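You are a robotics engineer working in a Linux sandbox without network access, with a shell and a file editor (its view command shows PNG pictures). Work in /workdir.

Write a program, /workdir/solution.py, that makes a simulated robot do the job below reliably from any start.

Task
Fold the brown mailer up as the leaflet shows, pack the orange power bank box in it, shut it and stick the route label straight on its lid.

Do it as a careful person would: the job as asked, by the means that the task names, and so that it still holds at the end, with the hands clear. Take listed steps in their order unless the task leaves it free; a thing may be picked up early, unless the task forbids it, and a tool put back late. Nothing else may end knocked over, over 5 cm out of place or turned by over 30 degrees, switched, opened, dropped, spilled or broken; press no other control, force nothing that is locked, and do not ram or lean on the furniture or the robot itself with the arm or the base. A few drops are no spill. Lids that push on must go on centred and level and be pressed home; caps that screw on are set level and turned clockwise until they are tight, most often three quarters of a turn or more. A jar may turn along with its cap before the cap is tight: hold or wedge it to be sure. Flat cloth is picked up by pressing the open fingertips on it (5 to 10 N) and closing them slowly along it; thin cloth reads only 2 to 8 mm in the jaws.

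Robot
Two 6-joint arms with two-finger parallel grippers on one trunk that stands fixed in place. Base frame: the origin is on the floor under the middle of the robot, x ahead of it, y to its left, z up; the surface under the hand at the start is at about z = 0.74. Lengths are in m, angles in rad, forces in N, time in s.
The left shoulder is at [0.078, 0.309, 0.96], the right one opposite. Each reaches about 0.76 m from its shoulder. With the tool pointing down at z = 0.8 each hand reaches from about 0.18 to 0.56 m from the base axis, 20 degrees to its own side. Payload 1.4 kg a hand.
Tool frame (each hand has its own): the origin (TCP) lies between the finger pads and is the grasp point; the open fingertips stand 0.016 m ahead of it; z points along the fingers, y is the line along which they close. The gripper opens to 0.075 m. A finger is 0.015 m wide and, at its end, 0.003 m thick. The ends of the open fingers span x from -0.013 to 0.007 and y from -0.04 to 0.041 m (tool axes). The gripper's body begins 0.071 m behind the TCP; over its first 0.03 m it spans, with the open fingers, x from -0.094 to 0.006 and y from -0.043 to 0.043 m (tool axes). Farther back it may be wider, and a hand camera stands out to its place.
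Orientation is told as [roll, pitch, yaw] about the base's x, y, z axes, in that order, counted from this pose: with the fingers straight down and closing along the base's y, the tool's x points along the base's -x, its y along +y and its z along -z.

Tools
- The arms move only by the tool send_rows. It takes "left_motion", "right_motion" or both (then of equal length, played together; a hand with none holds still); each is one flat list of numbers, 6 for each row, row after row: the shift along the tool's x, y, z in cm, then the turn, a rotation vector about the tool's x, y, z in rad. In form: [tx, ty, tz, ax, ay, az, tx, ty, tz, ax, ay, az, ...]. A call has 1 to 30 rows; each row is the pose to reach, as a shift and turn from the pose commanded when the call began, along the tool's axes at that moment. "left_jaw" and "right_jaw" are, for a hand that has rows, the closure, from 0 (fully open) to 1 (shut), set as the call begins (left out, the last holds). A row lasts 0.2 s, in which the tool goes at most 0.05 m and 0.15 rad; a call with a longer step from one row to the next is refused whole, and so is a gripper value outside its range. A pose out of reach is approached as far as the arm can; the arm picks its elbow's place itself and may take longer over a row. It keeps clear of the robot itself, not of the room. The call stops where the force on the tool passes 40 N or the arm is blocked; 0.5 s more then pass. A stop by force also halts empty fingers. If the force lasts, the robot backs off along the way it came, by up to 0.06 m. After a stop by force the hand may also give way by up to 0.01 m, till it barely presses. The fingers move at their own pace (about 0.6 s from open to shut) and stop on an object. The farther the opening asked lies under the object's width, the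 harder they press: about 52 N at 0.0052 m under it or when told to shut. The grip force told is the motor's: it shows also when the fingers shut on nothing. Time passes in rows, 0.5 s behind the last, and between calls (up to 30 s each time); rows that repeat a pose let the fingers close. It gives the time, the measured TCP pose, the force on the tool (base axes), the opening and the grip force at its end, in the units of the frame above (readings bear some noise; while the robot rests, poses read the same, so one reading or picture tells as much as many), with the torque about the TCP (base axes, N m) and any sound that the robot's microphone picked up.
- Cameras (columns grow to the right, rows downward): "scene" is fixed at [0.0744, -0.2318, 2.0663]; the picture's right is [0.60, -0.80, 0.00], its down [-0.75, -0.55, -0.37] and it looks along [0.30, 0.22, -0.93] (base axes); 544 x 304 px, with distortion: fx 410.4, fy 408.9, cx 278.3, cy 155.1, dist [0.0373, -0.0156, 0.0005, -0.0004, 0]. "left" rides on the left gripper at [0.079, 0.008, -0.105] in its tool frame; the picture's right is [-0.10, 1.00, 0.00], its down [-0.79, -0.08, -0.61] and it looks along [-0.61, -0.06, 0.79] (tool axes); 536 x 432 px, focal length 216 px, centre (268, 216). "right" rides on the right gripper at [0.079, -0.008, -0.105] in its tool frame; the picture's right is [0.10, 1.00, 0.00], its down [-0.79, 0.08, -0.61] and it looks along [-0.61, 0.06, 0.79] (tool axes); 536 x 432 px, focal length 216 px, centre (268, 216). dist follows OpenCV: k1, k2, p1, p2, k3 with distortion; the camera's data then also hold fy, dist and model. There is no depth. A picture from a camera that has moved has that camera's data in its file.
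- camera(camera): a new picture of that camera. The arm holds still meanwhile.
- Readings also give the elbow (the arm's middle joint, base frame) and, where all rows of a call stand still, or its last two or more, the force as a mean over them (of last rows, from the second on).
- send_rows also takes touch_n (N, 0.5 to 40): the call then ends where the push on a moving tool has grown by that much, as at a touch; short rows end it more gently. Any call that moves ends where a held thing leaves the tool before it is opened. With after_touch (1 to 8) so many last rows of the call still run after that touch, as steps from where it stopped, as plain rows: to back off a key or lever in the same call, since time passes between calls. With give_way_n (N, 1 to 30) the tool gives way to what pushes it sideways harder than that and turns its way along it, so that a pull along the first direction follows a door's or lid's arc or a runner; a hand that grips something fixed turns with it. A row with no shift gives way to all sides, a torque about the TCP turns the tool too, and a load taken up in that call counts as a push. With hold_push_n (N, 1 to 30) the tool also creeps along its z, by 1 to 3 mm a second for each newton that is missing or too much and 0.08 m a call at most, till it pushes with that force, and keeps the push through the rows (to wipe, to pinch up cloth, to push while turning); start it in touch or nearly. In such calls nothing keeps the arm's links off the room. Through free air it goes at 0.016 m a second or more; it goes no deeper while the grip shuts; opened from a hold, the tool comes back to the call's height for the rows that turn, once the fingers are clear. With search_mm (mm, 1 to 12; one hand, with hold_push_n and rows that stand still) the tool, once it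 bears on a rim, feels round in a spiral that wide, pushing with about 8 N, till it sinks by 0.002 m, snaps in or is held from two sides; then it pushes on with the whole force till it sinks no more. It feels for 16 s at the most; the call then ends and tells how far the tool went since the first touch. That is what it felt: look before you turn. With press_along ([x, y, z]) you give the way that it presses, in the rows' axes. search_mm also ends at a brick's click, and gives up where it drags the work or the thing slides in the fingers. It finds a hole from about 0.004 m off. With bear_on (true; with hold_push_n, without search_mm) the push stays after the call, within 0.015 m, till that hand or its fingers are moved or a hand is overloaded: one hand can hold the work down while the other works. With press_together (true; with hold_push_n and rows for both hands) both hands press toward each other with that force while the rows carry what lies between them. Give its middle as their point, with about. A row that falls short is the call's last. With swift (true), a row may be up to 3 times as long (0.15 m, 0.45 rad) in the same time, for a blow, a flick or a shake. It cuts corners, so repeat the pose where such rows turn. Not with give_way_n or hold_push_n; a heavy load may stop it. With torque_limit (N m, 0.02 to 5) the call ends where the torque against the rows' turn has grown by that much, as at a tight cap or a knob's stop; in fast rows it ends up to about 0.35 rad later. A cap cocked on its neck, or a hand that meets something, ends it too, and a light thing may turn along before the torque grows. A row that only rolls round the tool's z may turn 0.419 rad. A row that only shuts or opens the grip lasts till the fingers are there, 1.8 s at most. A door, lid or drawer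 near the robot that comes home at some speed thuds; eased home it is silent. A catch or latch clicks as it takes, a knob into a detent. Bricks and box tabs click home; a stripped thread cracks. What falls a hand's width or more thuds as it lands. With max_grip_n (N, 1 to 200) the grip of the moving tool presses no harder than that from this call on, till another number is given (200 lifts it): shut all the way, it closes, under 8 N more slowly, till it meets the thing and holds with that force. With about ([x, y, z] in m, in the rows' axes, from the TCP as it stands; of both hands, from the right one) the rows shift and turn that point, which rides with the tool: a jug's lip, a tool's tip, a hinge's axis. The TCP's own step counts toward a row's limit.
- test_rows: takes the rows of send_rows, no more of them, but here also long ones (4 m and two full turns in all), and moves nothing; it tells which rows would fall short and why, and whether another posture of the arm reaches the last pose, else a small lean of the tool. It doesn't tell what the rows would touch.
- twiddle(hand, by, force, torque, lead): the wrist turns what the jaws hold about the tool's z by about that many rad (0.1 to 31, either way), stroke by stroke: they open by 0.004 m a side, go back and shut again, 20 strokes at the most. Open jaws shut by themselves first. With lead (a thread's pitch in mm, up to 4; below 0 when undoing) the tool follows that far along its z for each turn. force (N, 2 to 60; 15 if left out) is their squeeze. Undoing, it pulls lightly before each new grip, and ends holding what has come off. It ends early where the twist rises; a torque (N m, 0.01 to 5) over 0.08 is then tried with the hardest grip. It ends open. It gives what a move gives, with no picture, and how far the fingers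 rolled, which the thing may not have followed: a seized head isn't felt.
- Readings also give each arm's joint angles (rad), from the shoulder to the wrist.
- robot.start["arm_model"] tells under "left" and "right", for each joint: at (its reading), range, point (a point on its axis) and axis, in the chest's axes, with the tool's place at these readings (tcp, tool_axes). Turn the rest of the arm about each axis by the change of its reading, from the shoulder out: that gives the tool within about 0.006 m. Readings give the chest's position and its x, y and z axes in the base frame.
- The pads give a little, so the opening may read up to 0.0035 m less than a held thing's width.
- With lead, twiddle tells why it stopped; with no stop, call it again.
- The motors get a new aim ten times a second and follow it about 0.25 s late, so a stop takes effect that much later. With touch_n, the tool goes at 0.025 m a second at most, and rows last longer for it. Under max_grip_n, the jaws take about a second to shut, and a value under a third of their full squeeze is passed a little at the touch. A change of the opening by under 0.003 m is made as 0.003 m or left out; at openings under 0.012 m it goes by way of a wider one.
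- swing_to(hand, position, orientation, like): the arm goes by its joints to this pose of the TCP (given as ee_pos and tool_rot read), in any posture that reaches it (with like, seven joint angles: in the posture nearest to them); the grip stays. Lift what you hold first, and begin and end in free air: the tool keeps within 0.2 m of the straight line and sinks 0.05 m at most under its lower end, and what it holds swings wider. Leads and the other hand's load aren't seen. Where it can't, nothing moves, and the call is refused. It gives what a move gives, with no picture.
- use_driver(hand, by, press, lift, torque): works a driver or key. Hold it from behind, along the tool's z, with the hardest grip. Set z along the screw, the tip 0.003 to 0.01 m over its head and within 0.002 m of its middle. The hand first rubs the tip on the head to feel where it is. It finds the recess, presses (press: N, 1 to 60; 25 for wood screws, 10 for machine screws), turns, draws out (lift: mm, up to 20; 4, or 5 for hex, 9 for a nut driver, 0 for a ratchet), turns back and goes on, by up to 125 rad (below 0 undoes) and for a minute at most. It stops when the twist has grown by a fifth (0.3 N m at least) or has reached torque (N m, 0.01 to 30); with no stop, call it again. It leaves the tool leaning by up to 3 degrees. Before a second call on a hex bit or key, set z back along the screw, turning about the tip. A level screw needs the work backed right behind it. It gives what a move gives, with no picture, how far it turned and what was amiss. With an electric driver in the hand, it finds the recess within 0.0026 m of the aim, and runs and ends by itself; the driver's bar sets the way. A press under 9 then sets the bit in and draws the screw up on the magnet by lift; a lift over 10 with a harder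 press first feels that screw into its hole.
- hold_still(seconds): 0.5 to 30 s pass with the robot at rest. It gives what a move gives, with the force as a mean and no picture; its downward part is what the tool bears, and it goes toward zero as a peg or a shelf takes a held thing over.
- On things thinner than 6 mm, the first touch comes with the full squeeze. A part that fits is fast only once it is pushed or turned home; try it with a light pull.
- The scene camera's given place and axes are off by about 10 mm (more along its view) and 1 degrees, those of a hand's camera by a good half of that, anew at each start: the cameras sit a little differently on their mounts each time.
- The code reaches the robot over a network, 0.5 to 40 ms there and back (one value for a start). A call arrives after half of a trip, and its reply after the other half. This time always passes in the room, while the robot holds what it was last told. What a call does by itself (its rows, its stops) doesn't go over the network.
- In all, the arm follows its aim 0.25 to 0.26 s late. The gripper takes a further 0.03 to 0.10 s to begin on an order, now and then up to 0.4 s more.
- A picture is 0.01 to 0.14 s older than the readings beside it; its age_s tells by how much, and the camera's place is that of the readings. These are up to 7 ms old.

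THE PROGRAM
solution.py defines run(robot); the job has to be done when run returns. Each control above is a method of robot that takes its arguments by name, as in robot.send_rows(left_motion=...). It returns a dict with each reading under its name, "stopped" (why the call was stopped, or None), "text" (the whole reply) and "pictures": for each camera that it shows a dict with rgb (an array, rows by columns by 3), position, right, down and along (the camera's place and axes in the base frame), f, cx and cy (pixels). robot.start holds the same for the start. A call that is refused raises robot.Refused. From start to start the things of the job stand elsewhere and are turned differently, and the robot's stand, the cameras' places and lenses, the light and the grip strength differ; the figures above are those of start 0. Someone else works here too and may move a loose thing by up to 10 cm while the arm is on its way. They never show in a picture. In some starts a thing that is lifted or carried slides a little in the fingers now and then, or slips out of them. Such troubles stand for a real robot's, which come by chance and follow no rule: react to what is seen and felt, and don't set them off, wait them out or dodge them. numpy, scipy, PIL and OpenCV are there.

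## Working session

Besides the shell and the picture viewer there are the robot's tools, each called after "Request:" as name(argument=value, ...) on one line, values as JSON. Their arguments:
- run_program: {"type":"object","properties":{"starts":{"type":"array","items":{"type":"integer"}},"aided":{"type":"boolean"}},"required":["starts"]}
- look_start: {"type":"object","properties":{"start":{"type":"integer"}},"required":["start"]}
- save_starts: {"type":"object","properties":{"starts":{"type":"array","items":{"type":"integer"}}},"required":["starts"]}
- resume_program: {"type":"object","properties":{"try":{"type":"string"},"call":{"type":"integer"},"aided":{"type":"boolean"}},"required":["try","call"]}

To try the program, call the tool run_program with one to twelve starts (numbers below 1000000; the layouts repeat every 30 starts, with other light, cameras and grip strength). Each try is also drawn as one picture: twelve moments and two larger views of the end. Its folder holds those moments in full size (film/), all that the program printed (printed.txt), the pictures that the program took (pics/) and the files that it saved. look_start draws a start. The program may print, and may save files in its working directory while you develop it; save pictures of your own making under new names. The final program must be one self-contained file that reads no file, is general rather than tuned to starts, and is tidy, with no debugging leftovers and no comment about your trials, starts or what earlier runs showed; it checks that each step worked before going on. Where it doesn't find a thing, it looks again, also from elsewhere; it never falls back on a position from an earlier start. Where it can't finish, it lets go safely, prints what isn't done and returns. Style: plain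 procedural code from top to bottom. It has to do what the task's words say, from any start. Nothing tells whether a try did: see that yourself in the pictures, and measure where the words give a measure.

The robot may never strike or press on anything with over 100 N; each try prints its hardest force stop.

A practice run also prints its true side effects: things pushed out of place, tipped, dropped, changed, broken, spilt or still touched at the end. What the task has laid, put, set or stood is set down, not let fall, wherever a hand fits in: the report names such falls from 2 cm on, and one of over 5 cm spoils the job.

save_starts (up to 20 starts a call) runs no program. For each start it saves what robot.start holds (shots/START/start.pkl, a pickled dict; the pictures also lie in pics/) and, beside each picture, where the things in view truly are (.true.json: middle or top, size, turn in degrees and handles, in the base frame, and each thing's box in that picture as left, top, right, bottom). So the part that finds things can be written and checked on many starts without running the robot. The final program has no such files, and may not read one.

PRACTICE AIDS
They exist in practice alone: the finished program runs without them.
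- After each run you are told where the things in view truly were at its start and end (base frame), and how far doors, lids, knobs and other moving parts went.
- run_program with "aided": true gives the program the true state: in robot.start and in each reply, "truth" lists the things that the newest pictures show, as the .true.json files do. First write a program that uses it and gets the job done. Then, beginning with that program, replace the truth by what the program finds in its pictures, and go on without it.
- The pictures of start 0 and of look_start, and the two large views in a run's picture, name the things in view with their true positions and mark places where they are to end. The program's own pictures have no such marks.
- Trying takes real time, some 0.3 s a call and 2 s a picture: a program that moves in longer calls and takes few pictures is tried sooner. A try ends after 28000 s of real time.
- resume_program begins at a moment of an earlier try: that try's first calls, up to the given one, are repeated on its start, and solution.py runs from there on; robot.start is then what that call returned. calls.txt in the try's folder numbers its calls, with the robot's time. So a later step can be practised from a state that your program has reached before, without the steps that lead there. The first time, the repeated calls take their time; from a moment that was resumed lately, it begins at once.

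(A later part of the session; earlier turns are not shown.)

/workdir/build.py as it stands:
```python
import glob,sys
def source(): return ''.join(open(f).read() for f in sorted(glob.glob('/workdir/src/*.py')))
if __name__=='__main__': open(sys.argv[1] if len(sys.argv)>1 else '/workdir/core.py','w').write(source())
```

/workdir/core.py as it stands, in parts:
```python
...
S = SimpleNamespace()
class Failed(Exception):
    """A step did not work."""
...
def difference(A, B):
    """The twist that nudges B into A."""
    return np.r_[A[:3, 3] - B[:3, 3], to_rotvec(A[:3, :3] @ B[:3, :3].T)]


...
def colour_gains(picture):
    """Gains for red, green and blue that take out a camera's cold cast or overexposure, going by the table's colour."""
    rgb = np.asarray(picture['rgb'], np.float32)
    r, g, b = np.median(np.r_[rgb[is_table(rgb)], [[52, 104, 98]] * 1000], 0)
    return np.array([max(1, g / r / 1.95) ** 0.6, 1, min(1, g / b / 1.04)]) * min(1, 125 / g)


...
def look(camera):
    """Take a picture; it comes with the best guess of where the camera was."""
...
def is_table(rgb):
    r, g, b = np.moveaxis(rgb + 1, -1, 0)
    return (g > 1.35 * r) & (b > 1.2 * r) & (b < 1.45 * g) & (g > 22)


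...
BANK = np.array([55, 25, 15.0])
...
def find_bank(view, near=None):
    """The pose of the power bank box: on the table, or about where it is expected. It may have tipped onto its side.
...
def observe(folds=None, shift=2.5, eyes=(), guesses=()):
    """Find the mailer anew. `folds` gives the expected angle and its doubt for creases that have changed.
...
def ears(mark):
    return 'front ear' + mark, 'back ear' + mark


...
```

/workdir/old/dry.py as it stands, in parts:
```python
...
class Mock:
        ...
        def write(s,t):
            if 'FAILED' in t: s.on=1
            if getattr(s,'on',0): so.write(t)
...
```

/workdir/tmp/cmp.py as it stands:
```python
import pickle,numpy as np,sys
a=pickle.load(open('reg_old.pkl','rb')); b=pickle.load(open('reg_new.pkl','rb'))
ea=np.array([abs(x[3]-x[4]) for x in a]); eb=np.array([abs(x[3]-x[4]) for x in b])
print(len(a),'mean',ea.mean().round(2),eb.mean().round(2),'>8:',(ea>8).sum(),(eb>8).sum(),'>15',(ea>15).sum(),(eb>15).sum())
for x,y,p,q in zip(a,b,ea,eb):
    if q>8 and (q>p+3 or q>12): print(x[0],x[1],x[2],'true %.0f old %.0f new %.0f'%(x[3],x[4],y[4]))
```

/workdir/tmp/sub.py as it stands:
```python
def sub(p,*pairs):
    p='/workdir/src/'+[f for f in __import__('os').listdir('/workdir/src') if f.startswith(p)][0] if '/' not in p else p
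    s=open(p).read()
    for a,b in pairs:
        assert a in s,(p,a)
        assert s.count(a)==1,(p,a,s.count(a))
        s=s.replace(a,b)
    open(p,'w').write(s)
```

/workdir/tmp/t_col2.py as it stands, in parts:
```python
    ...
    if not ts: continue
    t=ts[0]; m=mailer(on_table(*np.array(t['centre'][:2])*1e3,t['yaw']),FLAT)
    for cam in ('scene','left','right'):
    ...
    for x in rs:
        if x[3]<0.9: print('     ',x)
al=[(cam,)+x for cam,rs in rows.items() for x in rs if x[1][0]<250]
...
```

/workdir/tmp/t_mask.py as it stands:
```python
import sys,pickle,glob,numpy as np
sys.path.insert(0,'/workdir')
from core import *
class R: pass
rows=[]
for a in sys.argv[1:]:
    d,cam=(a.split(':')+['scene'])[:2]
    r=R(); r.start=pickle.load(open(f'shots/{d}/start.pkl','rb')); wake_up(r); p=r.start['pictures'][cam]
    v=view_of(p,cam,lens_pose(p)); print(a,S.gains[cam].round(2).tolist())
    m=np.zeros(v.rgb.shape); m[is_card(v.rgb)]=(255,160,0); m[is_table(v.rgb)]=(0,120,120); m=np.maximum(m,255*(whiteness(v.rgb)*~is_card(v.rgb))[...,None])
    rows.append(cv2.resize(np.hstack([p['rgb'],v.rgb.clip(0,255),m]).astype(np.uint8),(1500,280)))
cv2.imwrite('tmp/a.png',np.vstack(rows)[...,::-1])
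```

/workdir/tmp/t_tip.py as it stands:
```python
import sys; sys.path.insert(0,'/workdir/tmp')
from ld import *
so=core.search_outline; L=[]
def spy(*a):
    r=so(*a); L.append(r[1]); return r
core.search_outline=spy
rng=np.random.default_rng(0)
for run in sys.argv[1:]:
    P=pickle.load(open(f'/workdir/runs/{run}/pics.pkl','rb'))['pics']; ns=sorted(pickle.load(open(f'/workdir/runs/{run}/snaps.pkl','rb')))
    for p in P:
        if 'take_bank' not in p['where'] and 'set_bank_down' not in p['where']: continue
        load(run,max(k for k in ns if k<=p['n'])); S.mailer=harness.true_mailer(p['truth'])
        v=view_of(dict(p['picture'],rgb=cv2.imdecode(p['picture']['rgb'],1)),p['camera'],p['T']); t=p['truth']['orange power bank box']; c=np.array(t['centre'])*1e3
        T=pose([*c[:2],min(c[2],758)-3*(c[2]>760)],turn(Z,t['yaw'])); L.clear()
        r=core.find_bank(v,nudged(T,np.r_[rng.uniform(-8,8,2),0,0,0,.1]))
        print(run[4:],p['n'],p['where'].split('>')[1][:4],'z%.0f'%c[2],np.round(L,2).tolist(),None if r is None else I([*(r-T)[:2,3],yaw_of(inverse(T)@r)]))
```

```bash
cd /workdir && PYTHONPATH=tmp python - <<'E'
from sub import sub
sub('d_',("np.maximum(r, 1.2 * g), r)","np.maximum(r, g * np.clip(0.72 * g / (b + 1), 1.2, 1.8)), r)"),
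("What is clipped in red or green, and is not white, gets the card's hue.","Clipped red and green are made up for, as fits the card or the orange."))
sub('k_',('''    if seen is None:
        raise Failed('the power bank box is not to be seen in the mailer')
''','''    if seen is None:
        seen = find_bank(look('scene'))
    if seen is not None and np.linalg.norm(difference(seen, there)[:3]) > 40:
        S.things['bank'] = (seen, BANK)
        raise Failed('the power bank box is not in the mailer')
'''))
E
python build.py; python tmp/t_tip.py 105_start108 105_start163 105_start186 | cut -c1-100;  python tmp/t_mask.py 90017 500010:left 90018:left 191:left 182; cat src/l_lid.py
```

```text
start108 98 park z755 [0.9100000262260437, 0.3700000047683716] (2,2,-0)
start108 107 park z755 [0.8500000238418579, 0.4000000059604645] (1,2,0)
start108 479 pack z755 [0.8600000143051147, 0.38999998569488525] (0,3,0)
start108 492 pack z758 [0.6100000143051147, 0.33000001311302185] (2,-0,-0)
start163 85 park z755 [0.8299999833106995, 0.3700000047683716] (-1,-1,-1)
start163 94 park z755 [0.7599999904632568, 0.4099999964237213] (-0,-1,-0)
start163 423 pack z755 [0.8299999833106995, 0.3700000047683716] (-1,-0,-0)
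start163 436 pack z758 [0.5199999809265137, 0.28999999165534973] (-1,-2,-1)
start186 84 park z755 [0.8500000238418579, 0.4099999964237213] (-0,-0,-0)
start186 93 park z755 [0.7599999904632568, 0.46000000834465027] (0,2,0)
start186 428 pack z755 [0.8299999833106995, 0.41999998688697815] (-0,2,0)
start186 441 pack z758 [0.5699999928474426, 0.4000000059604645] (-0,-1,-2)
90017 [0.6, 0.6, 0.6]
500010:left [0.73, 0.73, 0.73]
90018:left [0.84, 0.84, 0.84]
191:left [0.89, 0.88, 0.88]
182 [1.0, 1.0, 1.0]
# ---------------------------------------------------------------- the wings, the tuck flap and the lid
# One hand holds the lid by its tuck flap, and so folds that, while the other pushes a wing in.

LID = 99.7
SHUT = {'lid': 90.5, 'tuck': 88}
# Shutting: the angles of the lid and the tuck flap, how far up the flap it is pushed, and how hard each of them.
SHUTTING = ((14, 67, 29, 0, 1), (25, 73, 31, 0, 1.8), (35, 85, 34, 0, 2.7), (42, 98, 37, 1, 3.4),
            (45, 108, 39, 2, 4), (46, 115, 40, 2.8, 4.5), (47, 115, 40, 2.9, 4.5), (54, 115, 40, 3.3, 4.5),
            (62, 113, 40, 3.6, 4.3), (70, 108, 28, 3.5, 4))


def aimed(m, hand, p, bearing, rise, roll, push=(0, 0, 0)):
    """A shut fingertip at p. The hand stands toward a bearing in the mailer's frame, and its wrist is rolled so far."""
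    fingers = -rotated(m.box[:3, :3], cos(rise) * (cos(bearing) * X + sin(bearing) * Y) + sin(rise) * Z)
    wrist = p - fingers * (TIP[2] + LINKS[5, 2]) - S.arm[hand].foot[:3, 3]
    return way(p, pointing(fingers, np.cross(np.cross(Z, wrist), fingers), roll), push=push)


def tuck_way(m, along, side, lean, tuck, lid, press=0, height=28):
    """Gripping the tuck flap, with it and the lid at some angles, and pressing the mailer onto the table."""
    grip = way(along * Y + LID * ray(lid) + height * ray(lid + tuck), across(lid + tuck, side, lean),
               push=-press * (cos(lid) * X + 0.6 * sin(lid) * Z))
    return placed(crease_frame(m, 'lid'), [grip])[0]


def beside_tuck(m, along, side, lean, tuck, lid):
    return shifted(tuck_way(m, along, side, lean, tuck, lid, height=58), back=8 + np.abs(lean) / 3)


def tuck_ways(m, slant, lid, tuck, **grip):
    begin = m.folds['tuck'] + 1.2 * slant, m.folds['lid'] - 0.2 * slant
    ways = [beside_tuck(m, **grip, tuck=begin[0], lid=begin[1]), tuck_way(m, **grip, tuck=begin[0], lid=begin[1])]
    for share in np.linspace(0, 1, 6):
        angles = mix(m.folds['tuck'] + slant, tuck, share), mix(m.folds['lid'], lid, share)
        press = np.minimum(min(6.5, 25 * share), 4.6 / np.maximum(0.3, sin(sum(angles))))
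        ways.append(tuck_way(m, **grip, tuck=angles[0], lid=angles[1], press=press))
    return ways


def untuck_ways(m, last, lid, tuck, **grip):
    """Easing the tuck flap back before it is let go; the last time, the lid is pulled up on the way."""
    rest = 0.735 * tuck - 18
    angles = [(85, -3, 4.5), (68, 12, 3.5), (58, 28, 2), (62, 8, 1)] if last else [(rest + 20, lid, 4), (rest, lid, 0)]
    return [tuck_way(m, **grip, tuck=a, lid=b, press=press) for a, b, press in angles] + [
        beside_tuck(m, **grip, tuck=angles[-1][0], lid=angles[-1][1])]


def plan_tuck(m, mark):
    hand, last = OTHER[WORKER[mark]], m.folds['wing' + OPPOSITE[mark]] > 70

    def rooms(slant, **k):
        ways = tuck_ways(m, slant, **k)
        return [ease(hand, ways + untuck_ways(m, last, **k), 10, blocks_of(m, 'front', 'outer')),
                ease(hand, ways[:2], 70, blocks_of(m, 'wing', 'lid', 'tuck')), 60 - 1.3 * np.abs(slant[:, 0]),
                ease(hand, ways[-1:], 3, blocks_of(folded(m, {'lid': -16}), 'wing', 'lid'))]
    return search(rooms, 14, along=(-35, 0, 35), side=[1, -1], lean=(-60, 0, 60), slant=(-20, 5, 38), lid=(-22, -16, -10),
                  tuck=(104, 108, 112) if last else (60, 90, 105))


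def wing_ways(m, mark, bearing_out, rise_out, roll_out, bearing, rise, roll):
    sign, T, begin = SIGN[mark], m.poses['lid'], min(m.folds['wing' + mark], 30)
    root = apply(T, [sign * 76.8, 166, 1.5])

    def toward(angle):
        return T[:3, :3] @ (sign * cos(angle) * X + sin(angle) * Z)

    def at(p, share, push=(0, 0, 0)):
        return aimed(m, WORKER[mark], root + p, 90 - sign * (90 + mix(bearing_out, bearing, share)),
                     mix(rise_out, rise, share), mix(roll_out, roll, share), push)

    return [at(far * toward(begin) + behind * toward(begin - 90), 0) for far, behind in ((85, 24), (38, 20))] + [
        at(35 * toward(angle) + 6 * toward(angle - 90), np.clip((angle - 30) / 110, 0, 1), toward(angle + 90) * angle / 70)
        for angle in [(begin + 40) / 2, *np.linspace(40, 155, 6)]]


def plan_wing(m, mark, holding):
    """`holding` is how the other hand holds the tuck flap."""
    m = folded(m, {name: holding[name] for name in ('lid', 'tuck')})
    around = (blocks_of(m, 'lid', 'tuck', 'outer', 'top', 'front'),
              stance_at(OTHER[WORKER[mark]], tuck_ways(m, **holding)[-1:], 3))
    return search(lambda **k: [ease(WORKER[mark], wing_ways(m, mark, **k), 0, *around) + 4,
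                               35 - abs(k['roll'] - k['roll_out'])[:, 0] / 5],
                  14, bearing_out=(-25, -5, 8), rise_out=(10, 30, 60), roll_out=(-110, 0, 110),
                  bearing=(0, 20, 50), rise=(0, 20, 50), roll=(-110, 0, 110))


def hold_tuck(hand, holding):
    """Grip the tuck flap, fold it, and lean the lid back by it."""
    park(OTHER[hand])
    ways = approach(hand, lambda m: tuck_ways(m, **holding), 70)
    S.unsure = {'lid': holding['lid'], 'tuck': 55}
    move({hand: ways[:2]}, 60)
    move({hand: ways[2:3]}, 30, {hand: 25})
    grasp(hand, 25, 1, 6)
    move({hand: ways[3:]}, 70)
    S.mailer = folded(S.mailer, {name: holding[name] for name in ('lid', 'tuck')})


def release_tuck(hand, held, last, slant, **holding):
    ways = untuck_ways(held, last, **holding)
    move({hand: ways[:-1]}, 60)
    set_jaws(hand, 24, 200)
    S.arm[hand].busy = False
    move({hand: ways[-1:]})
    return {'tuck': (0.735 * holding['tuck'] - 17, 8), 'lid': (4 if last else -16, 7)}


def fold_wing(mark):
    hand, holder, name = WORKER[mark], OTHER[WORKER[mark]], 'wing' + mark
    holding, last = agreed(plan_tuck(S.mailer, mark)), S.mailer.folds['wing' + OPPOSITE[mark]] > 70
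    hold_tuck(holder, holding)
    held, k = S.mailer, agreed(plan_wing(S.mailer, mark, holding))
    reach(hand, wing_ways(S.mailer, mark, **k), 0)
    observe({'lid': (holding['lid'], 5)}, 7)
    ways = wing_ways(S.mailer, mark, **k)
    S.unsure[name] = 85
    move({hand: ways[:5]}, 70)
    drive({hand: ways[5:] + ways[-1:]}, 10)
    wait(7)
    move({hand: [ways[7], ways[6], shifted(ways[5]), shifted(ways[5], 45 * SIGN[mark] * S.mailer.box[:3, 0])]}, 70)
    observe(release_tuck(holder, held, last, **holding) | {name: (85, 20)}, 5, HANDS)


def open_lid():
    """Bend back a lid that has sprung half open, for another try at shutting it."""
    mark, plan = max(((mark, plan_tuck(S.mailer, mark)) for mark in SIGN), key=lambda choice: choice[1].merit)
    hand, holding = OTHER[WORKER[mark]], agreed(plan)
    hold_tuck(hand, holding)
    wait(8)
    observe(release_tuck(hand, S.mailer, True, **holding) | {'lid': (20, 10)}, 10, HANDS)


def touching(w, normal, off=0):
    """A waypoint in the middle of the card, shifted so that the shut fingertips just meet its face, or keep off it."""
    reach_out = np.abs(normal @ w.R[..., :2]) @ [5, 2.8]
    return way(w.p + (CARD / 2 + off + reach_out[..., None]) * normal, w.R, push=w.push)


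def heel_room(w, normal):
    """How far the fingers keep from a face that their tips touch, 25 mm behind those."""
    x, y, z = np.moveaxis(normal @ w.R, -1, 0)
    return -25 * z - 20 * np.maximum(x, 0) - 4 * np.abs(y)


def lid_ways(m, bearing, rise, roll):
    """The left fingertip follows the lid down, holds it against the other hand's push, and at last presses it home."""
    F, begin = crease_frame(m, 'lid'), m.folds['lid']
    steps = [(max(lid, begin), 43, push, 0 if push else 7 - lid / 9) for lid, _, _, push, _ in SHUTTING]
    return [touching(aimed(m, 'left', apply(F, 30 * Y + far * ray(lid)), bearing, rise, roll,
                           push * F[:3, :3] @ ray(lid + 90)), F[:3, :3] @ ray(lid - 90), off)
            for lid, far, push, off in [(begin, 43, 0, 16), *steps, (80, 47, 4, 0), (90, 50, 8, -2)]]


def tuck_in_ways(m, bearing, rise, roll):
    """The right fingertip pulls the lid down by its tuck flap, and bends that in till it is past the front wall."""
    F, begin = crease_frame(m, 'lid'), (m.folds['lid'], m.folds['tuck'])
    steps = [(max(lid, begin[0]), tuck, far, push, 0) for lid, tuck, far, _, push in SHUTTING]
    ways = [touching(aimed(m, 'right', apply(F, 12 * Y + LID * ray(lid) + far * ray(lid + tuck)), bearing, rise, roll,
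                           push * F[:3, :3] @ ray(lid + tuck + 90)), F[:3, :3] @ ray(lid + tuck - 90), off)
            for lid, tuck, far, push, off in [(*begin, 28, 0, 18), (*begin, 28, 0, 1), *steps]]
    return ways + [shifted(ways[-1], 22 * Z - 30 * m.box[:3, 1])]


def plan_shutting(m):
    stages = [blocks_of(folded(m, {'lid': lid, 'tuck': tuck})) for lid, tuck in
              ((m.folds['lid'], m.folds['tuck']), SHUTTING[1][:2], SHUTTING[-2][:2], (90, 90))]

    def left_rooms(**k):
        ways = lid_ways(m, **k)
        return [ease('left', ways)] + [ease('left', [ways[i]], 0, blocks) for i, blocks in zip((0, 2, -4, -1), stages)]

    def right_rooms(**k):
        ways, others = tuck_in_ways(m, **k), lid_ways(m, **left.options)
        return [ease('right', ways), 3 * heel_room(ways[1], -m.poses['tuck'][:3, 2])] + [
            ease('right', [ways[i]], 0, blocks, stance_at('left', [others[j]], 0))
            for i, j, blocks in zip((1, 3, -3), (0, 2, -4), stages)]

    left = search(left_rooms, bearing=(110, 165, 200), rise=(25, 50, 70), roll=(-110, 0, 110))
    right = search(right_rooms, bearing=(-80, -55, -25), rise=(35, 46, 65), roll=(-110, 0, 110))
    return SimpleNamespace(room=min(left.room, right.room), options=(left.options, right.options))


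def shut_lid():
    left, right = agreed(plan_shutting(S.mailer))
    reach('left', lid_ways(S.mailer, **left), 0)
    S.arm['left'].busy = True
    tucking = approach('right', lambda m: tuck_in_ways(m, **right), 0)
    S.arm['right'].busy = True
    following, before = lid_ways(S.mailer, **left), S.mailer.folds
    S.unsure = {'lid': 25, 'tuck': 75}
    move({'left': following[:1], 'right': tucking[:2]}, 50)
    drive({'left': following[1:4], 'right': tucking[2:5]}, 14, 40)
    observe({'lid': (32, 7), 'tuck': (88, 8)}, guesses=[before])
    if S.mailer.folds['lid'] < 19:
        raise Failed('the lid has not followed')
    following, tucking = lid_ways(S.mailer, **left), tuck_in_ways(S.mailer, **right)
    S.unsure = {'lid': 75, 'tuck': 75}
    drive({'left': following[4:-2], 'right': tucking[5:-1]}, 14, 40)
    move({'left': following[-2:-1], 'right': tucking[-1:]}, 40)
    move({'left': following[-1:]}, 30)
    wait(8)
    move({'left': [shifted(following[-1], 55 * Z)]})
    S.arm['left'].busy = S.arm['right'].busy = False
    check_lid()


def check_lid():
    """Look at the lid from the side: it springs up unless its flap is tucked in."""
    S.mailer, S.unsure = folded(S.mailer, sprung(SHUT)), {'lid': 75, 'tuck': 75}
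    take_best_view(HANDS, folded(S.mailer, {'lid': 82, 'tuck': 88}), {'lid': 8}, 28)
    observe({'lid': (72, 18), 'tuck': (75, 14)}, 8, guesses=[SHUT, {'lid': 10, 'tuck': 62}])
    if S.mailer.folds['lid'] < 80:
        raise Failed('the lid has not stayed shut')
    S.fixed |= SHUT | {'wing+': 90, 'wing-': 90}


def station_for_lid():
    def plan_wings(m, mark):
        m = folded(m, {'wing+': 90, 'tuck': 48, 'lid': -16}) if mark == '-' else m
        holding = plan_tuck(m, mark)
        return min(holding, plan_wing(m, mark, holding.options), key=lambda plan: plan.room)

    ready = {'wing+': 90, 'wing-': 90, 'tuck': 62, 'lid': 5}
    planners = [lambda m: plan_shutting(folded(m, ready)), lambda m: plan_label(folded(m, ready | SHUT))]
    planners += [functools.partial(plan_wings, mark=mark) for mark in SIGN if S.mailer.folds['wing' + mark] < 70]
    if not S.packed:
        planners.append(lambda m: best_hand(plan_packing, m)[1])
    return station(S.mailer, np.array([425, 130, -82]), planners)


def work_on_lid():
    if S.mailer.folds['lid'] > 80 and S.packed and S.tries[check_lid] < 3:
        return attempt(check_lid)
    if S.mailer.folds['lid'] > 33 and S.packed and S.failed_step != open_lid:
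        return attempt(open_lid)
    if not S.packed or S.failed_step or S.last_step == open_lid:
        goal = station_for_lid()
        if goal is not S.mailer.box:
            return attempt(carry_by_side, goal)
    if S.arm['left'].busy:
        return attempt(let_go, 'left', 30, 65)
    if not S.packed:
        return attempt(pack_bank)
    for mark in SIGN:
        if S.mailer.folds['wing' + mark] <= 70:
            return attempt(fold_wing, mark)
    attempt(shut_lid)
```

View /workdir/tmp/a.png

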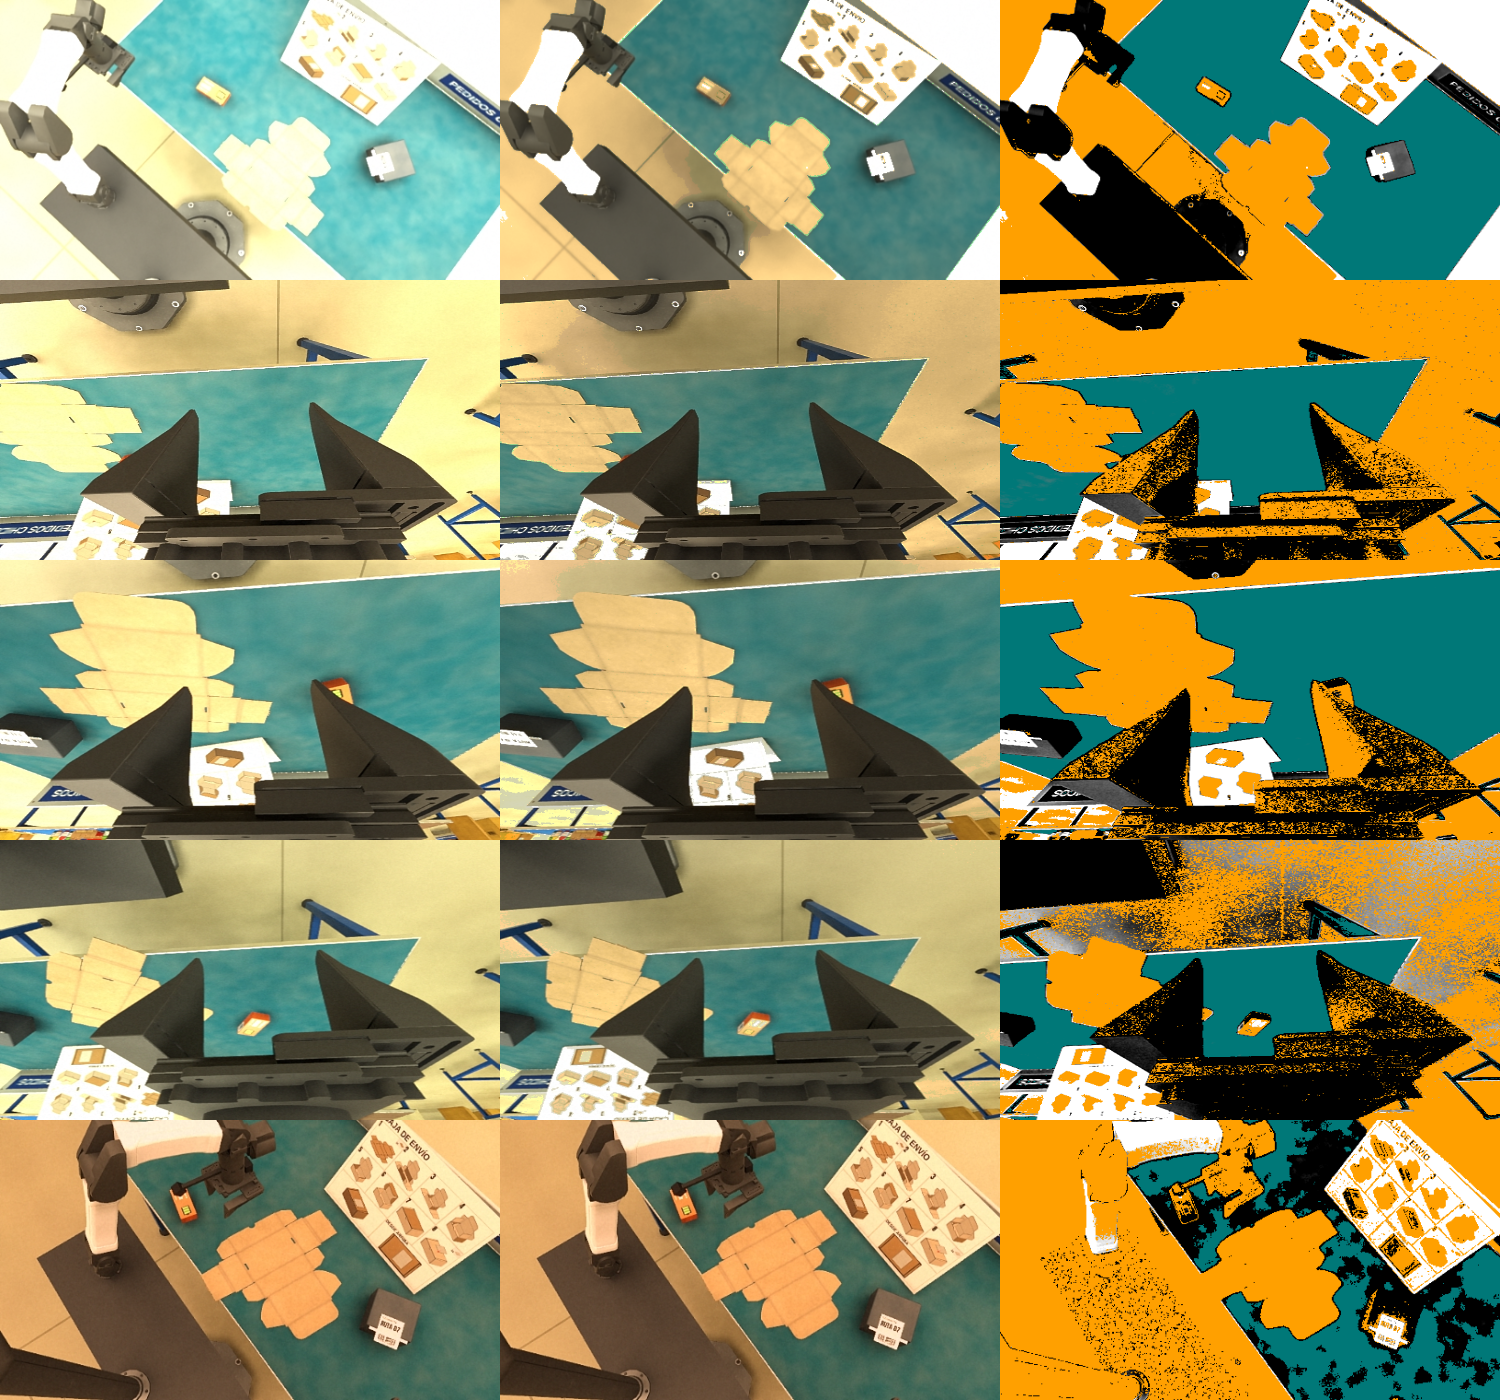

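```bash
cd /workdir && PYTHONPATH=tmp python - <<'E'
from sub import sub
sub('d_',('''take out a camera's cold cast or overexposure''','''take out a camera's colour cast or overexposure'''),
('''    r, g, b = np.median(np.r_[rgb[is_table(rgb)], [[52, 104, 98]] * 1000], 0)
    return np.array([max(1, g / r / 1.95) ** 0.6, 1, min(1, g / b / 1.04)]) * min(1, 125 / g)
''','''    r, g, b = np.median(np.r_[rgb[is_table(rgb * [0.85, 1, 1])], [[52, 104, 98]] * 1000], 0)
    return min(1, 125 / g) * np.array([np.interp(g / r, [1.3, 1.82, 1.92, 2.6], [0.7, 1, 1, 1.22]), 1,
                                       np.interp(g / b, [0.8, 1.04, 1.1, 1.4], [0.77, 1, 1, 1.27])])
'''))
s=open('tmp/t_col2.py').read()
s=s.replace("    t=ts[0];","    S.gains={c:colour_gains(p) for c,p in st['pictures'].items()}; t=ts[0];").replace("if x[3]<0.9","if x[3]<0.7")
open('tmp/t_col2.py','w').write(s)
E
python build.py; python tmp/t_col2.py | head -24;  python tmp/t_mask.py 182 170 155 101:left 106:left
```

```text
scene 110
   r [173.43 183.76 191.38 214.35 239.74 248.25 250.75]
   r/g [1.11 1.17 1.19 1.23 1.27 1.29 1.33]
   g/b [1.51 1.53 1.56 1.62 1.69 1.72 1.73]
   tab g/r [1.82 1.84 1.87 1.95 2.   2.02 2.28]
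   tab g/b [1.01 1.03 1.04 1.06 1.1  1.1  1.11]
   tab g [ 81.    84.27  89.   105.   125.   125.72 125.99]
left 110
   r [173.97 183.92 192.95 220.17 246.12 253.34 260.67]
   r/g [1.14 1.17 1.19 1.24 1.28 1.3  1.33]
   g/b [1.48 1.52 1.56 1.62 1.67 1.7  1.72]
   tab g/r [1.82 1.84 1.89 1.95 2.01 2.04 2.12]
   tab g/b [1.03 1.04 1.04 1.06 1.1  1.1  1.11]
   tab g [ 75.    80.81  87.   103.   123.1  125.53 125.98]
right 110
   r [176.54 190.9  200.28 218.59 238.81 248.98 265.75]
   r/g [1.16 1.19 1.2  1.23 1.27 1.28 1.32]
   g/b [1.51 1.52 1.56 1.62 1.68 1.7  1.75]
   tab g/r [1.79 1.84 1.87 1.94 1.99 2.   2.06]
   tab g/b [1.03 1.03 1.04 1.06 1.09 1.1  1.1 ]
   tab g [ 69.    86.27  91.   105.   119.1  125.65 126.  ]
r/g [-0.11  0.21] 0.51405436 sd 0.028 0.027 [1.09 1.16 1.17 1.23 1.29 1.32 1.34]
r/g [ 0.22  0.21 -0.19] 0.51405436 sd 0.028 0.018 [1.13 1.18 1.19 1.23 1.27 1.28 1.31]
b/g [ 0.97 -0.48] 0.94185764 sd 0.03 0.023 [0.59 0.59 0.6  0.62 0.65 0.66 0.66]
182 [0.82, 1.0, 1.09]
170 [1.07, 0.99, 0.94]
155 [1.06, 1.0, 0.96]
101:left [1.1, 1.0, 0.92]
106:left [1.03, 0.97, 0.94]
```

View /workdir/tmp/a.png

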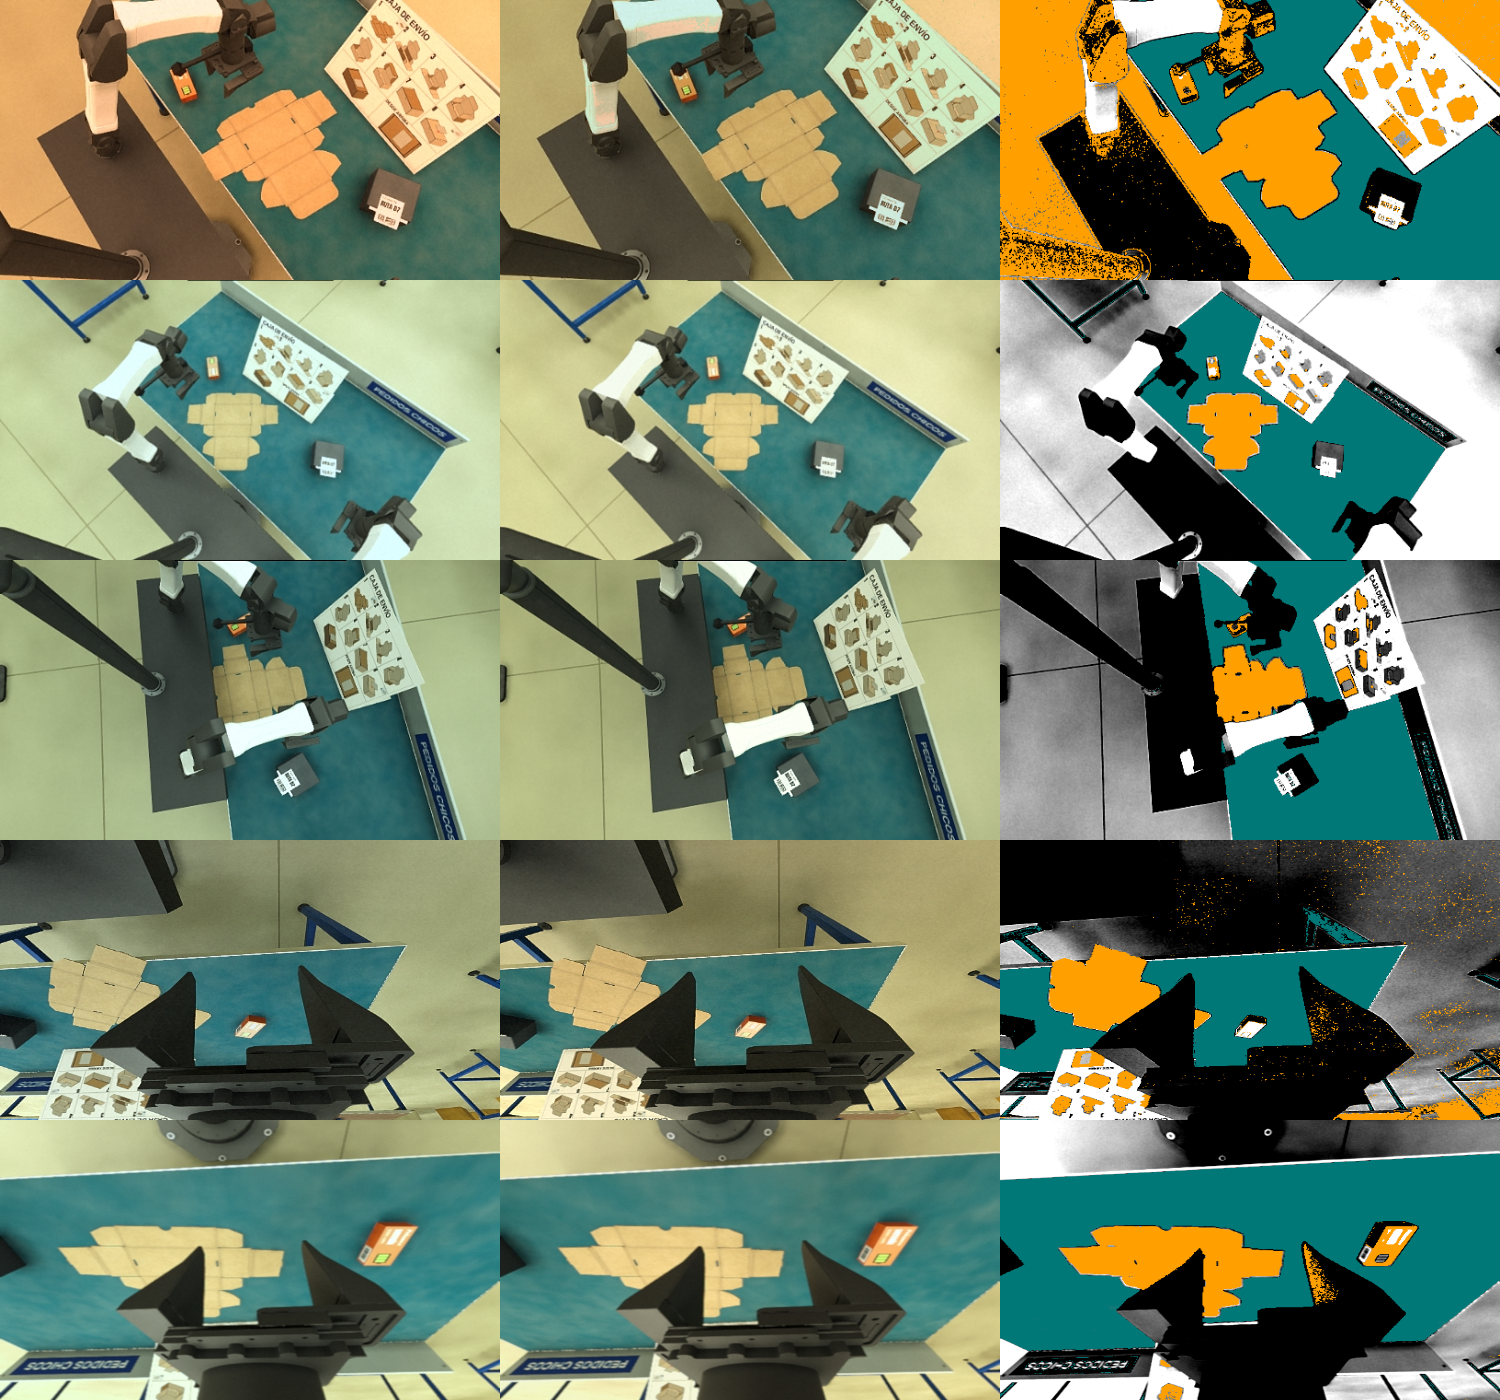

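```bash
cd /workdir && PYTHONPATH=tmp python - <<'E'
from sub import sub
sub('d_',("[1.3, 1.82, 1.92, 2.6], [0.7, 1, 1, 1.22]","[1.3, 1.82, 2, 2.6], [0.7, 1, 1, 1.28]"))
E
python build.py; python tmp/t_col2.py | grep "r/g \[1\|^[slr][a-z]* 1\|('"; awk 'length>124{print FILENAME": "FNR": "length}' src/*.py; cd tmp; R="105_start108 105_start138 105_start145 105_start163 105_start186 105_start500009 100_start144 100_start149"; (timeout 540 python reg.py old $R & timeout 540 python reg.py new $R; wait); python cmp.py
```

```text
scene 110
   r/g [1.1  1.15 1.17 1.22 1.26 1.27 1.33]
left 110
   r/g [1.13 1.15 1.18 1.23 1.27 1.3  1.36]
right 110
   r/g [1.15 1.16 1.18 1.22 1.25 1.28 1.3 ]
src/j_sides.py: 93: 126
327 mean 1.2 1.19 >8: 1 0 >15 0 0
```

```bash
cd /workdir && cat tmp/dryall.sh; cat dry.py 2>/dev/null | head -60 || true; cat solution.py
```

```text
cd /workdir; python build.py
L=${@:-$(seq 0 29)}
printf '%s\n' $L | xargs -P2 -I{} sh -c 'timeout 300 python dry.py {} 2>&1 | grep -v Done | tail -5 > tmp/dry/{}.txt'
for n in $L; do cat tmp/dry/$n.txt; done | cut -c1-170
"""dev only: the whole job against a robot that does as told"""
import sys,os,pickle,json,traceback
os.environ['OMP_NUM_THREADS']='1'
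import harness,core
from harness import *
ROOMS=pickle.load(open('/workdir/tmp/rooms.pkl','rb'))
CAL=pickle.load(open('/workdir/tmp/cals.pkl','rb')); SEED=int(os.environ.get('SEED',0))
class Mock:
    class Refused(Exception): pass
    def __init__(s,n):
        st=pickle.load(open(f'/workdir/shots/{n}/start.pkl','rb')); st['text']=''
        s.start=st; s.r=dict(st); s.t=0; s.seen={0}; s.gap={h:75 for h in HANDS}; s.last=False
        s.T={h:pose(np.array(st[h+'_ee_pos'])*1e3,Rotation.from_euler('xyz',st[h+'_tool_rot']).as_matrix()@DOWN) for h in HANDS}
    def warn(s,t):
        l=where()
        if l not in s.seen: s.seen.add(l); print('  !',D.n+1,l,t)
    def set(s,h,T):
        s.T[h]=T; q=motor_angles(h,T); o=OTHER[h]
        if joint_margin(q)<-.006: s.warn(f'range {h} {np.round(q,2).tolist()}'); return
        b,t=stance(h,q,q,s.gap[h]); qo=motor_angles(o,s.T[o]); g=gap_to_trunk(t); d=gap_to_balls(t,stance(o,qo,qo,s.gap[o])[1]); e=gap_to_blocks(b,obstacles())
        if g<9 or d<9 or e<-3: s.warn(f'{h} trunk {g:.0f} hands {d:.0f} things {e:.0f}')
        if s.last: T=told_pose(h,S.arm[h].aim); q=S.arm[h].aim
        s.r[h+'_ee_pos']=list(T[:3,3]/1e3); s.r[h+'_tool_rot']=list(Rotation.from_matrix(T[:3,:3]@DOWN).as_euler('xyz')); s.r[h+'_joint angles']=list(np.insert(q,2,0))
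        s.r[h+'_finger_gap']=s.gap[h]/1e3
    def swing_to(s,hand,position,orientation,like=None): s.set(hand,pose(np.array(position)*1e3,Rotation.from_euler('xyz',orientation).as_matrix()@DOWN)); return s.out(2)
    def out(s,t): s.t+=t; s.r['t']=s.t; return dict(s.r)
    def send_rows(s,**k):
        T0=dict(s.T); R={h:np.reshape(k[h+'_motion'],(-1,6)) for h in HANDS if h+'_motion' in k}; n=len(next(iter(R.values()))); w=where()
        assert all(np.isfinite(r).all() for r in R.values()),w
        for h in R:
            if h+'_jaw' in k: s.gap[h]=max((1-k[h+'_jaw'])*75,0 if 'grasp' not in w else 49 if 'bank' in w else 9 if 'seize_side' in w else 2)
        s.r['text']='heard: click' if 'roll_side' in w else ''
        for i in range(n):
            s.last=i==n-1
            for h in R: s.set(h,T0[h]@pose(R[h][i,:3]*10,from_rotvec(R[h][i,3:])))
        return s.out(n*.2+.5)
    def hold_still(s,seconds): return s.out(seconds)
def dry(n):
    r=ROOMS[n]; os.makedirs(f'/workdir/tmp/dry/{n}',exist_ok=True); os.chdir(f'/workdir/tmp/dry/{n}'); open('log.txt','w')
    def calibrate():
        for h in HANDS: park(h)
        for h in HANDS: S.arm[h].foot,S.arm[h].zero=CAL[(n+SEED)%len(CAL)][h]; take_readings(m.r); restart_from_readings(h,S.arm[h].command)
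        S.table=r['table']; S.edges=GRID[S.table].min(0)[:2],GRID[S.table].max(0)[:2]
        S.things=dict(leaflet=(r['leaflet']@LEAFLET_AT,LEAFLET),feeder=(r['label']@FEEDER_AT,FEEDER),bank=(r['bank'],BANK)); S.mailer=mailer(r['box'],FLAT)
    def observe(folds=None,shift=2.5,eyes=(),guesses=()):
        folds=dict(folds or {}); folds.update({'lid':(90,14)} if folds.get('lid',(0,))[0]==72 else {}); m=S.mailer=folded(S.mailer,{k:a for k,(a,_) in folds.items()}|S.fixed); doubts={k:d for k,(_,d) in folds.items() if k not in S.fixed}
        if eyes and max(doubts.values(),default=0)>4: take_best_view(eyes,m,doubts)
    core.calibrate=calibrate; core.lag_of=lambda h:0; core.observe=observe; core.look=lambda c:None; core.find_bank=lambda v,T=None:r['bank'] if T is None else T; core.find_label=lambda v,T,s:T
    m=Mock(n); main(m)
    print(n,' '.join(''.join(w[:2] for w in l.split()[2].split('_'))+(l.split()[3] if '(' in l.split()[3] else '') for l in open('log.txt') if l.startswith('==') and 'carry' in l or 'shove' in l and l.startswith('==')),'low:',[l.split()[1] for l in open('log.txt') if l.startswith('    plan') and int(l.split()[1])<8],'t=%.0f calls=%d cpu=%.0f mb=%.0f'%(m.t,D.n,time.process_time(),__import__('resource').getrusage(0).ru_maxrss/1e3))
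if __name__=='__main__': dry(int(sys.argv[1]))
import sys
sys.path.insert(0,'/workdir')
import harness
def run(robot): harness.main(robot)
```

```bash
cd /workdir && sed -n 88,96p src/j_sides.py; grep -n "reach(hand, \[bank_way\|S.things.pop" src/k_bank.py
```

```text
    else:
        drive({hand: ways[-4:] + ways[-1:]}, 10)
        wait(8)
        move({hand: [ways[-2], ways[-3], shifted(ways[-4]), shifted(ways[-4], away)]}, 70)
        expected = {name: (80, 30), 'back': (folds['back'] - 5, 7)}
    observe({ear: (folds[ear], 4 + folds[ear] / 12) for ear in ears(mark)} | expected | {'lid': (folds['lid'], 4)}, 3, [hand])
    if S.mailer.folds['back'] > 100:
        S.mailer = folded(S.mailer, {'back ear' + mark: min(S.mailer.folds['back ear' + mark], 0)})

25:    reach(hand, [bank_way(S.things['bank'][0], **k, up=65)], OPEN)
26:    seen = S.things.pop('bank')[0]
51:    reach(hand, [bank_way(T, **k, up=45)], None)
```

```bash
cd /workdir && PYTHONPATH=tmp python - <<'E'
from sub import sub
sub('j_',("""    observe({ear: (folds[ear], 4 + folds[ear] / 12) for ear in ears(mark)} | expected | {'lid': (folds['lid'], 4)}, 3, [hand])
""","""    expected['lid'] = (folds['lid'], 4)
    observe({ear: (folds[ear], 4 + folds[ear] / 12) for ear in ears(mark)} | expected, 3, [hand])
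"""))
E
bash tmp/dryall.sh 3 13; cp tmp/stub_full.py solution.py; cat solution.py
```

```text
  ! 295 label_lid:2953>take_label>move right trunk 70 hands 308 things -38
313 The label lies 0 mm and 0 degrees off its place.
3 cabyfr(410,60,0) cabyfr(410,60,-85) cabysi(410,200,-92) cabysi(485,170,-82) low: ['7'] t=670 calls=318 cpu=112 mb=352
  ! 301 label_lid:2953>take_label>move right trunk 52 hands 499 things -37
318 The label lies 0 mm and 0 degrees off its place.
13 cabyfr(410,60,0) cabyfr(410,20,-85) cabysi(410,200,-92) cabysi(405,130,-72) low: ['7'] t=690 calls=323 cpu=105 mb=352
import sys
sys.path.insert(0,'/workdir')
import harness
def run(robot): harness.main(robot)
```

```bash
cd /workdir && sed -n 62,151p src/m_label.py; grep "take_label" tmp/dry/3/log.txt | cut -c1-100
```

```text
    cameras = (forward('left', postures) @ S.arm['left'].mount)[:, :3, 3]
    corners = apply(near, LABEL * [(1, 1, 0), (1, -1, 0), (-1, 1, 0), (-1, -1, 0)])
    costs = [hidden(eye, corners, balls_now('right')).sum() - 2 * unit(eye - near[:3, 3])[2] for eye in cameras]
    for i in np.argsort(costs + 0.1 * np.linalg.norm(postures - S.arm['left'].q, axis=1))[:2]:
        travel('left', postures[i], 0)
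        seen = find_label(look('left'), near, stages)
        if seen is not None:
            return seen


def take_label():
    tilt, k, rubbing = agreed(plan_label(S.mailer))
    label = S.things['feeder'][0] @ inverse(FEEDER_AT)
    postures = looks_at('right', label[:3, 3], 150, 230, 50)
    begin = posture('right', pose_of(picking_ways(label, tilt, **k)[0]))
    travel('right', postures[np.linalg.norm(postures - begin, axis=1).argmin()], 24)
    label = find_label(look('right'), label, [(21, 3, 9, 3), (3, 0.5, 3, 0.5)])
    if label is None:
        S.things['feeder'] = (find(find_feeder, 'the label feeder') @ FEEDER_AT, FEEDER)
        raise Failed('the label is not where it was')
    S.things['feeder'] = (label @ FEEDER_AT, FEEDER)
    ways = reach('right', picking_ways(label, tilt, **k), 24)
    settle('right')
    move({'right': ways[1:2]}, 40)
    settle('right')
    grasp('right', 200, -1, 3)
    S.label_taken = (label, tilt, k, rubbing)
    S.arm['right'].load = np.c_[apply(label_in_hand(k), [(-15, 18, 0), (15, 18, 0)]), [24, 24]]
    move({'right': ways[2:]}, 40)


def put_label_back():
    (label, tilt, k, _), S.label_taken = S.label_taken, None
    ways = reach('right', picking_ways(label, tilt, **k)[::-1], None)
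    move({'right': ways[1:2]}, 40)
    set_jaws('right', 24, 200)
    move({'right': ways[2:]}, 40)


def aim_label(feeder, k):
    """Hold the label over the lid, see how it sits in the fingers, and give the frame to lay it by."""
    reach('right', [laying_way(S.mailer.box @ ON_LID, SLOPE, 30, **k)], None)
    settle('right')
    held = label_in_hand(k)
    seen = see_label(tool_pose('right') @ held, [(15, 3, 15, 3), (3, 0.5, 3, 0.5)])
    if seen is not None:
        held = inverse(tool_pose('right')) @ seen
    elif find_label(look('scene'), feeder, [(21, 3, 9, 3)]) is not None:
        S.label_taken = None
        raise Failed('the label has stayed on its feeder')
    observe()
    off = SLOPING @ inverse(pose_of(laying_way(np.eye(4), SLOPE, **k)) @ held)
    level = pose(off[:3, 3] * (X + Y), turn(Z, yaw_of(off)))
    for share in (0, 0.25, 0.5, 0.75, 1):       # of the turn that is left out, where the wrist cannot make all of it
        frame = S.mailer.box @ ON_LID @ pose(0 * Z, turn(Z, -share * yaw_of(off))) @ level
        if joint_margin(posture('right', np.array([pose_of(w) for w in laying_ways(frame, k)]))).min() > -0.025:
            break
    return frame


def lay_label():
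    feeder, _, k, rubbing = S.label_taken
    ways = laying_ways(aim_label(feeder, k), k)
    move({'right': ways[:1]}, 40)
    settle('right')
    S.labelled, S.label_taken, S.arm['right'].load = True, None, NO_LOAD
    move({'right': ways[1:6]}, 30)
    reach('left', rubbing_ways(S.mailer, 21, 20, **rubbing), 0)
    move({'left': rubbing_ways(S.mailer, 21, 20, **rubbing) + rubbing_ways(S.mailer, 21, 7, **rubbing)[1:4]}, 40)
    move({'right': ways[6:7]}, jaws={'right': 12})
    S.arm['right'].busy = False
    wait(0.5)
    move({'right': ways[7:]}, 30)
    move({'left': rubbing_ways(S.mailer, 21, 7, **rubbing)[1::-1]})


def rub_label():
    park_free_hands()
    observe()
    rubbing = agreed(plan_rubbing(S.mailer))
    dabs = [rubbing_ways(S.mailer, 21 + x, y, **rubbing) for y in (-28, -5, 24) for x in (-16, 16)]
    reach('left', dabs[0], 0)
    move({'left': [w for ways in dabs for w in ways[1:]] + dabs[-1][:1]}, 60)
    seen = see_label(S.mailer.box @ ON_LID, [(21, 3, 15, 3), (3, 0.5, 3, 0.5)])
    if seen is None:
        raise Failed('the label is not to be seen on the lid')
    off = inverse(S.mailer.box @ ON_LID) @ seen
    S.label_off = np.linalg.norm(off[:2, 3]), abs(yaw_of(off))


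== 289 take_label at (485,170,-82) t=596 cpu=110
  290 label_lid:2953>take_label>travel 
  291 label_lid:2953>take_label>reach>travel 
  292 label_lid:2953>take_label>move 
  293 label_lid:2953>take_label>grasp>set_jaws 
  294 label_lid:2953>take_label>grasp>wait 
  295 label_lid:2953>take_label>move 
```

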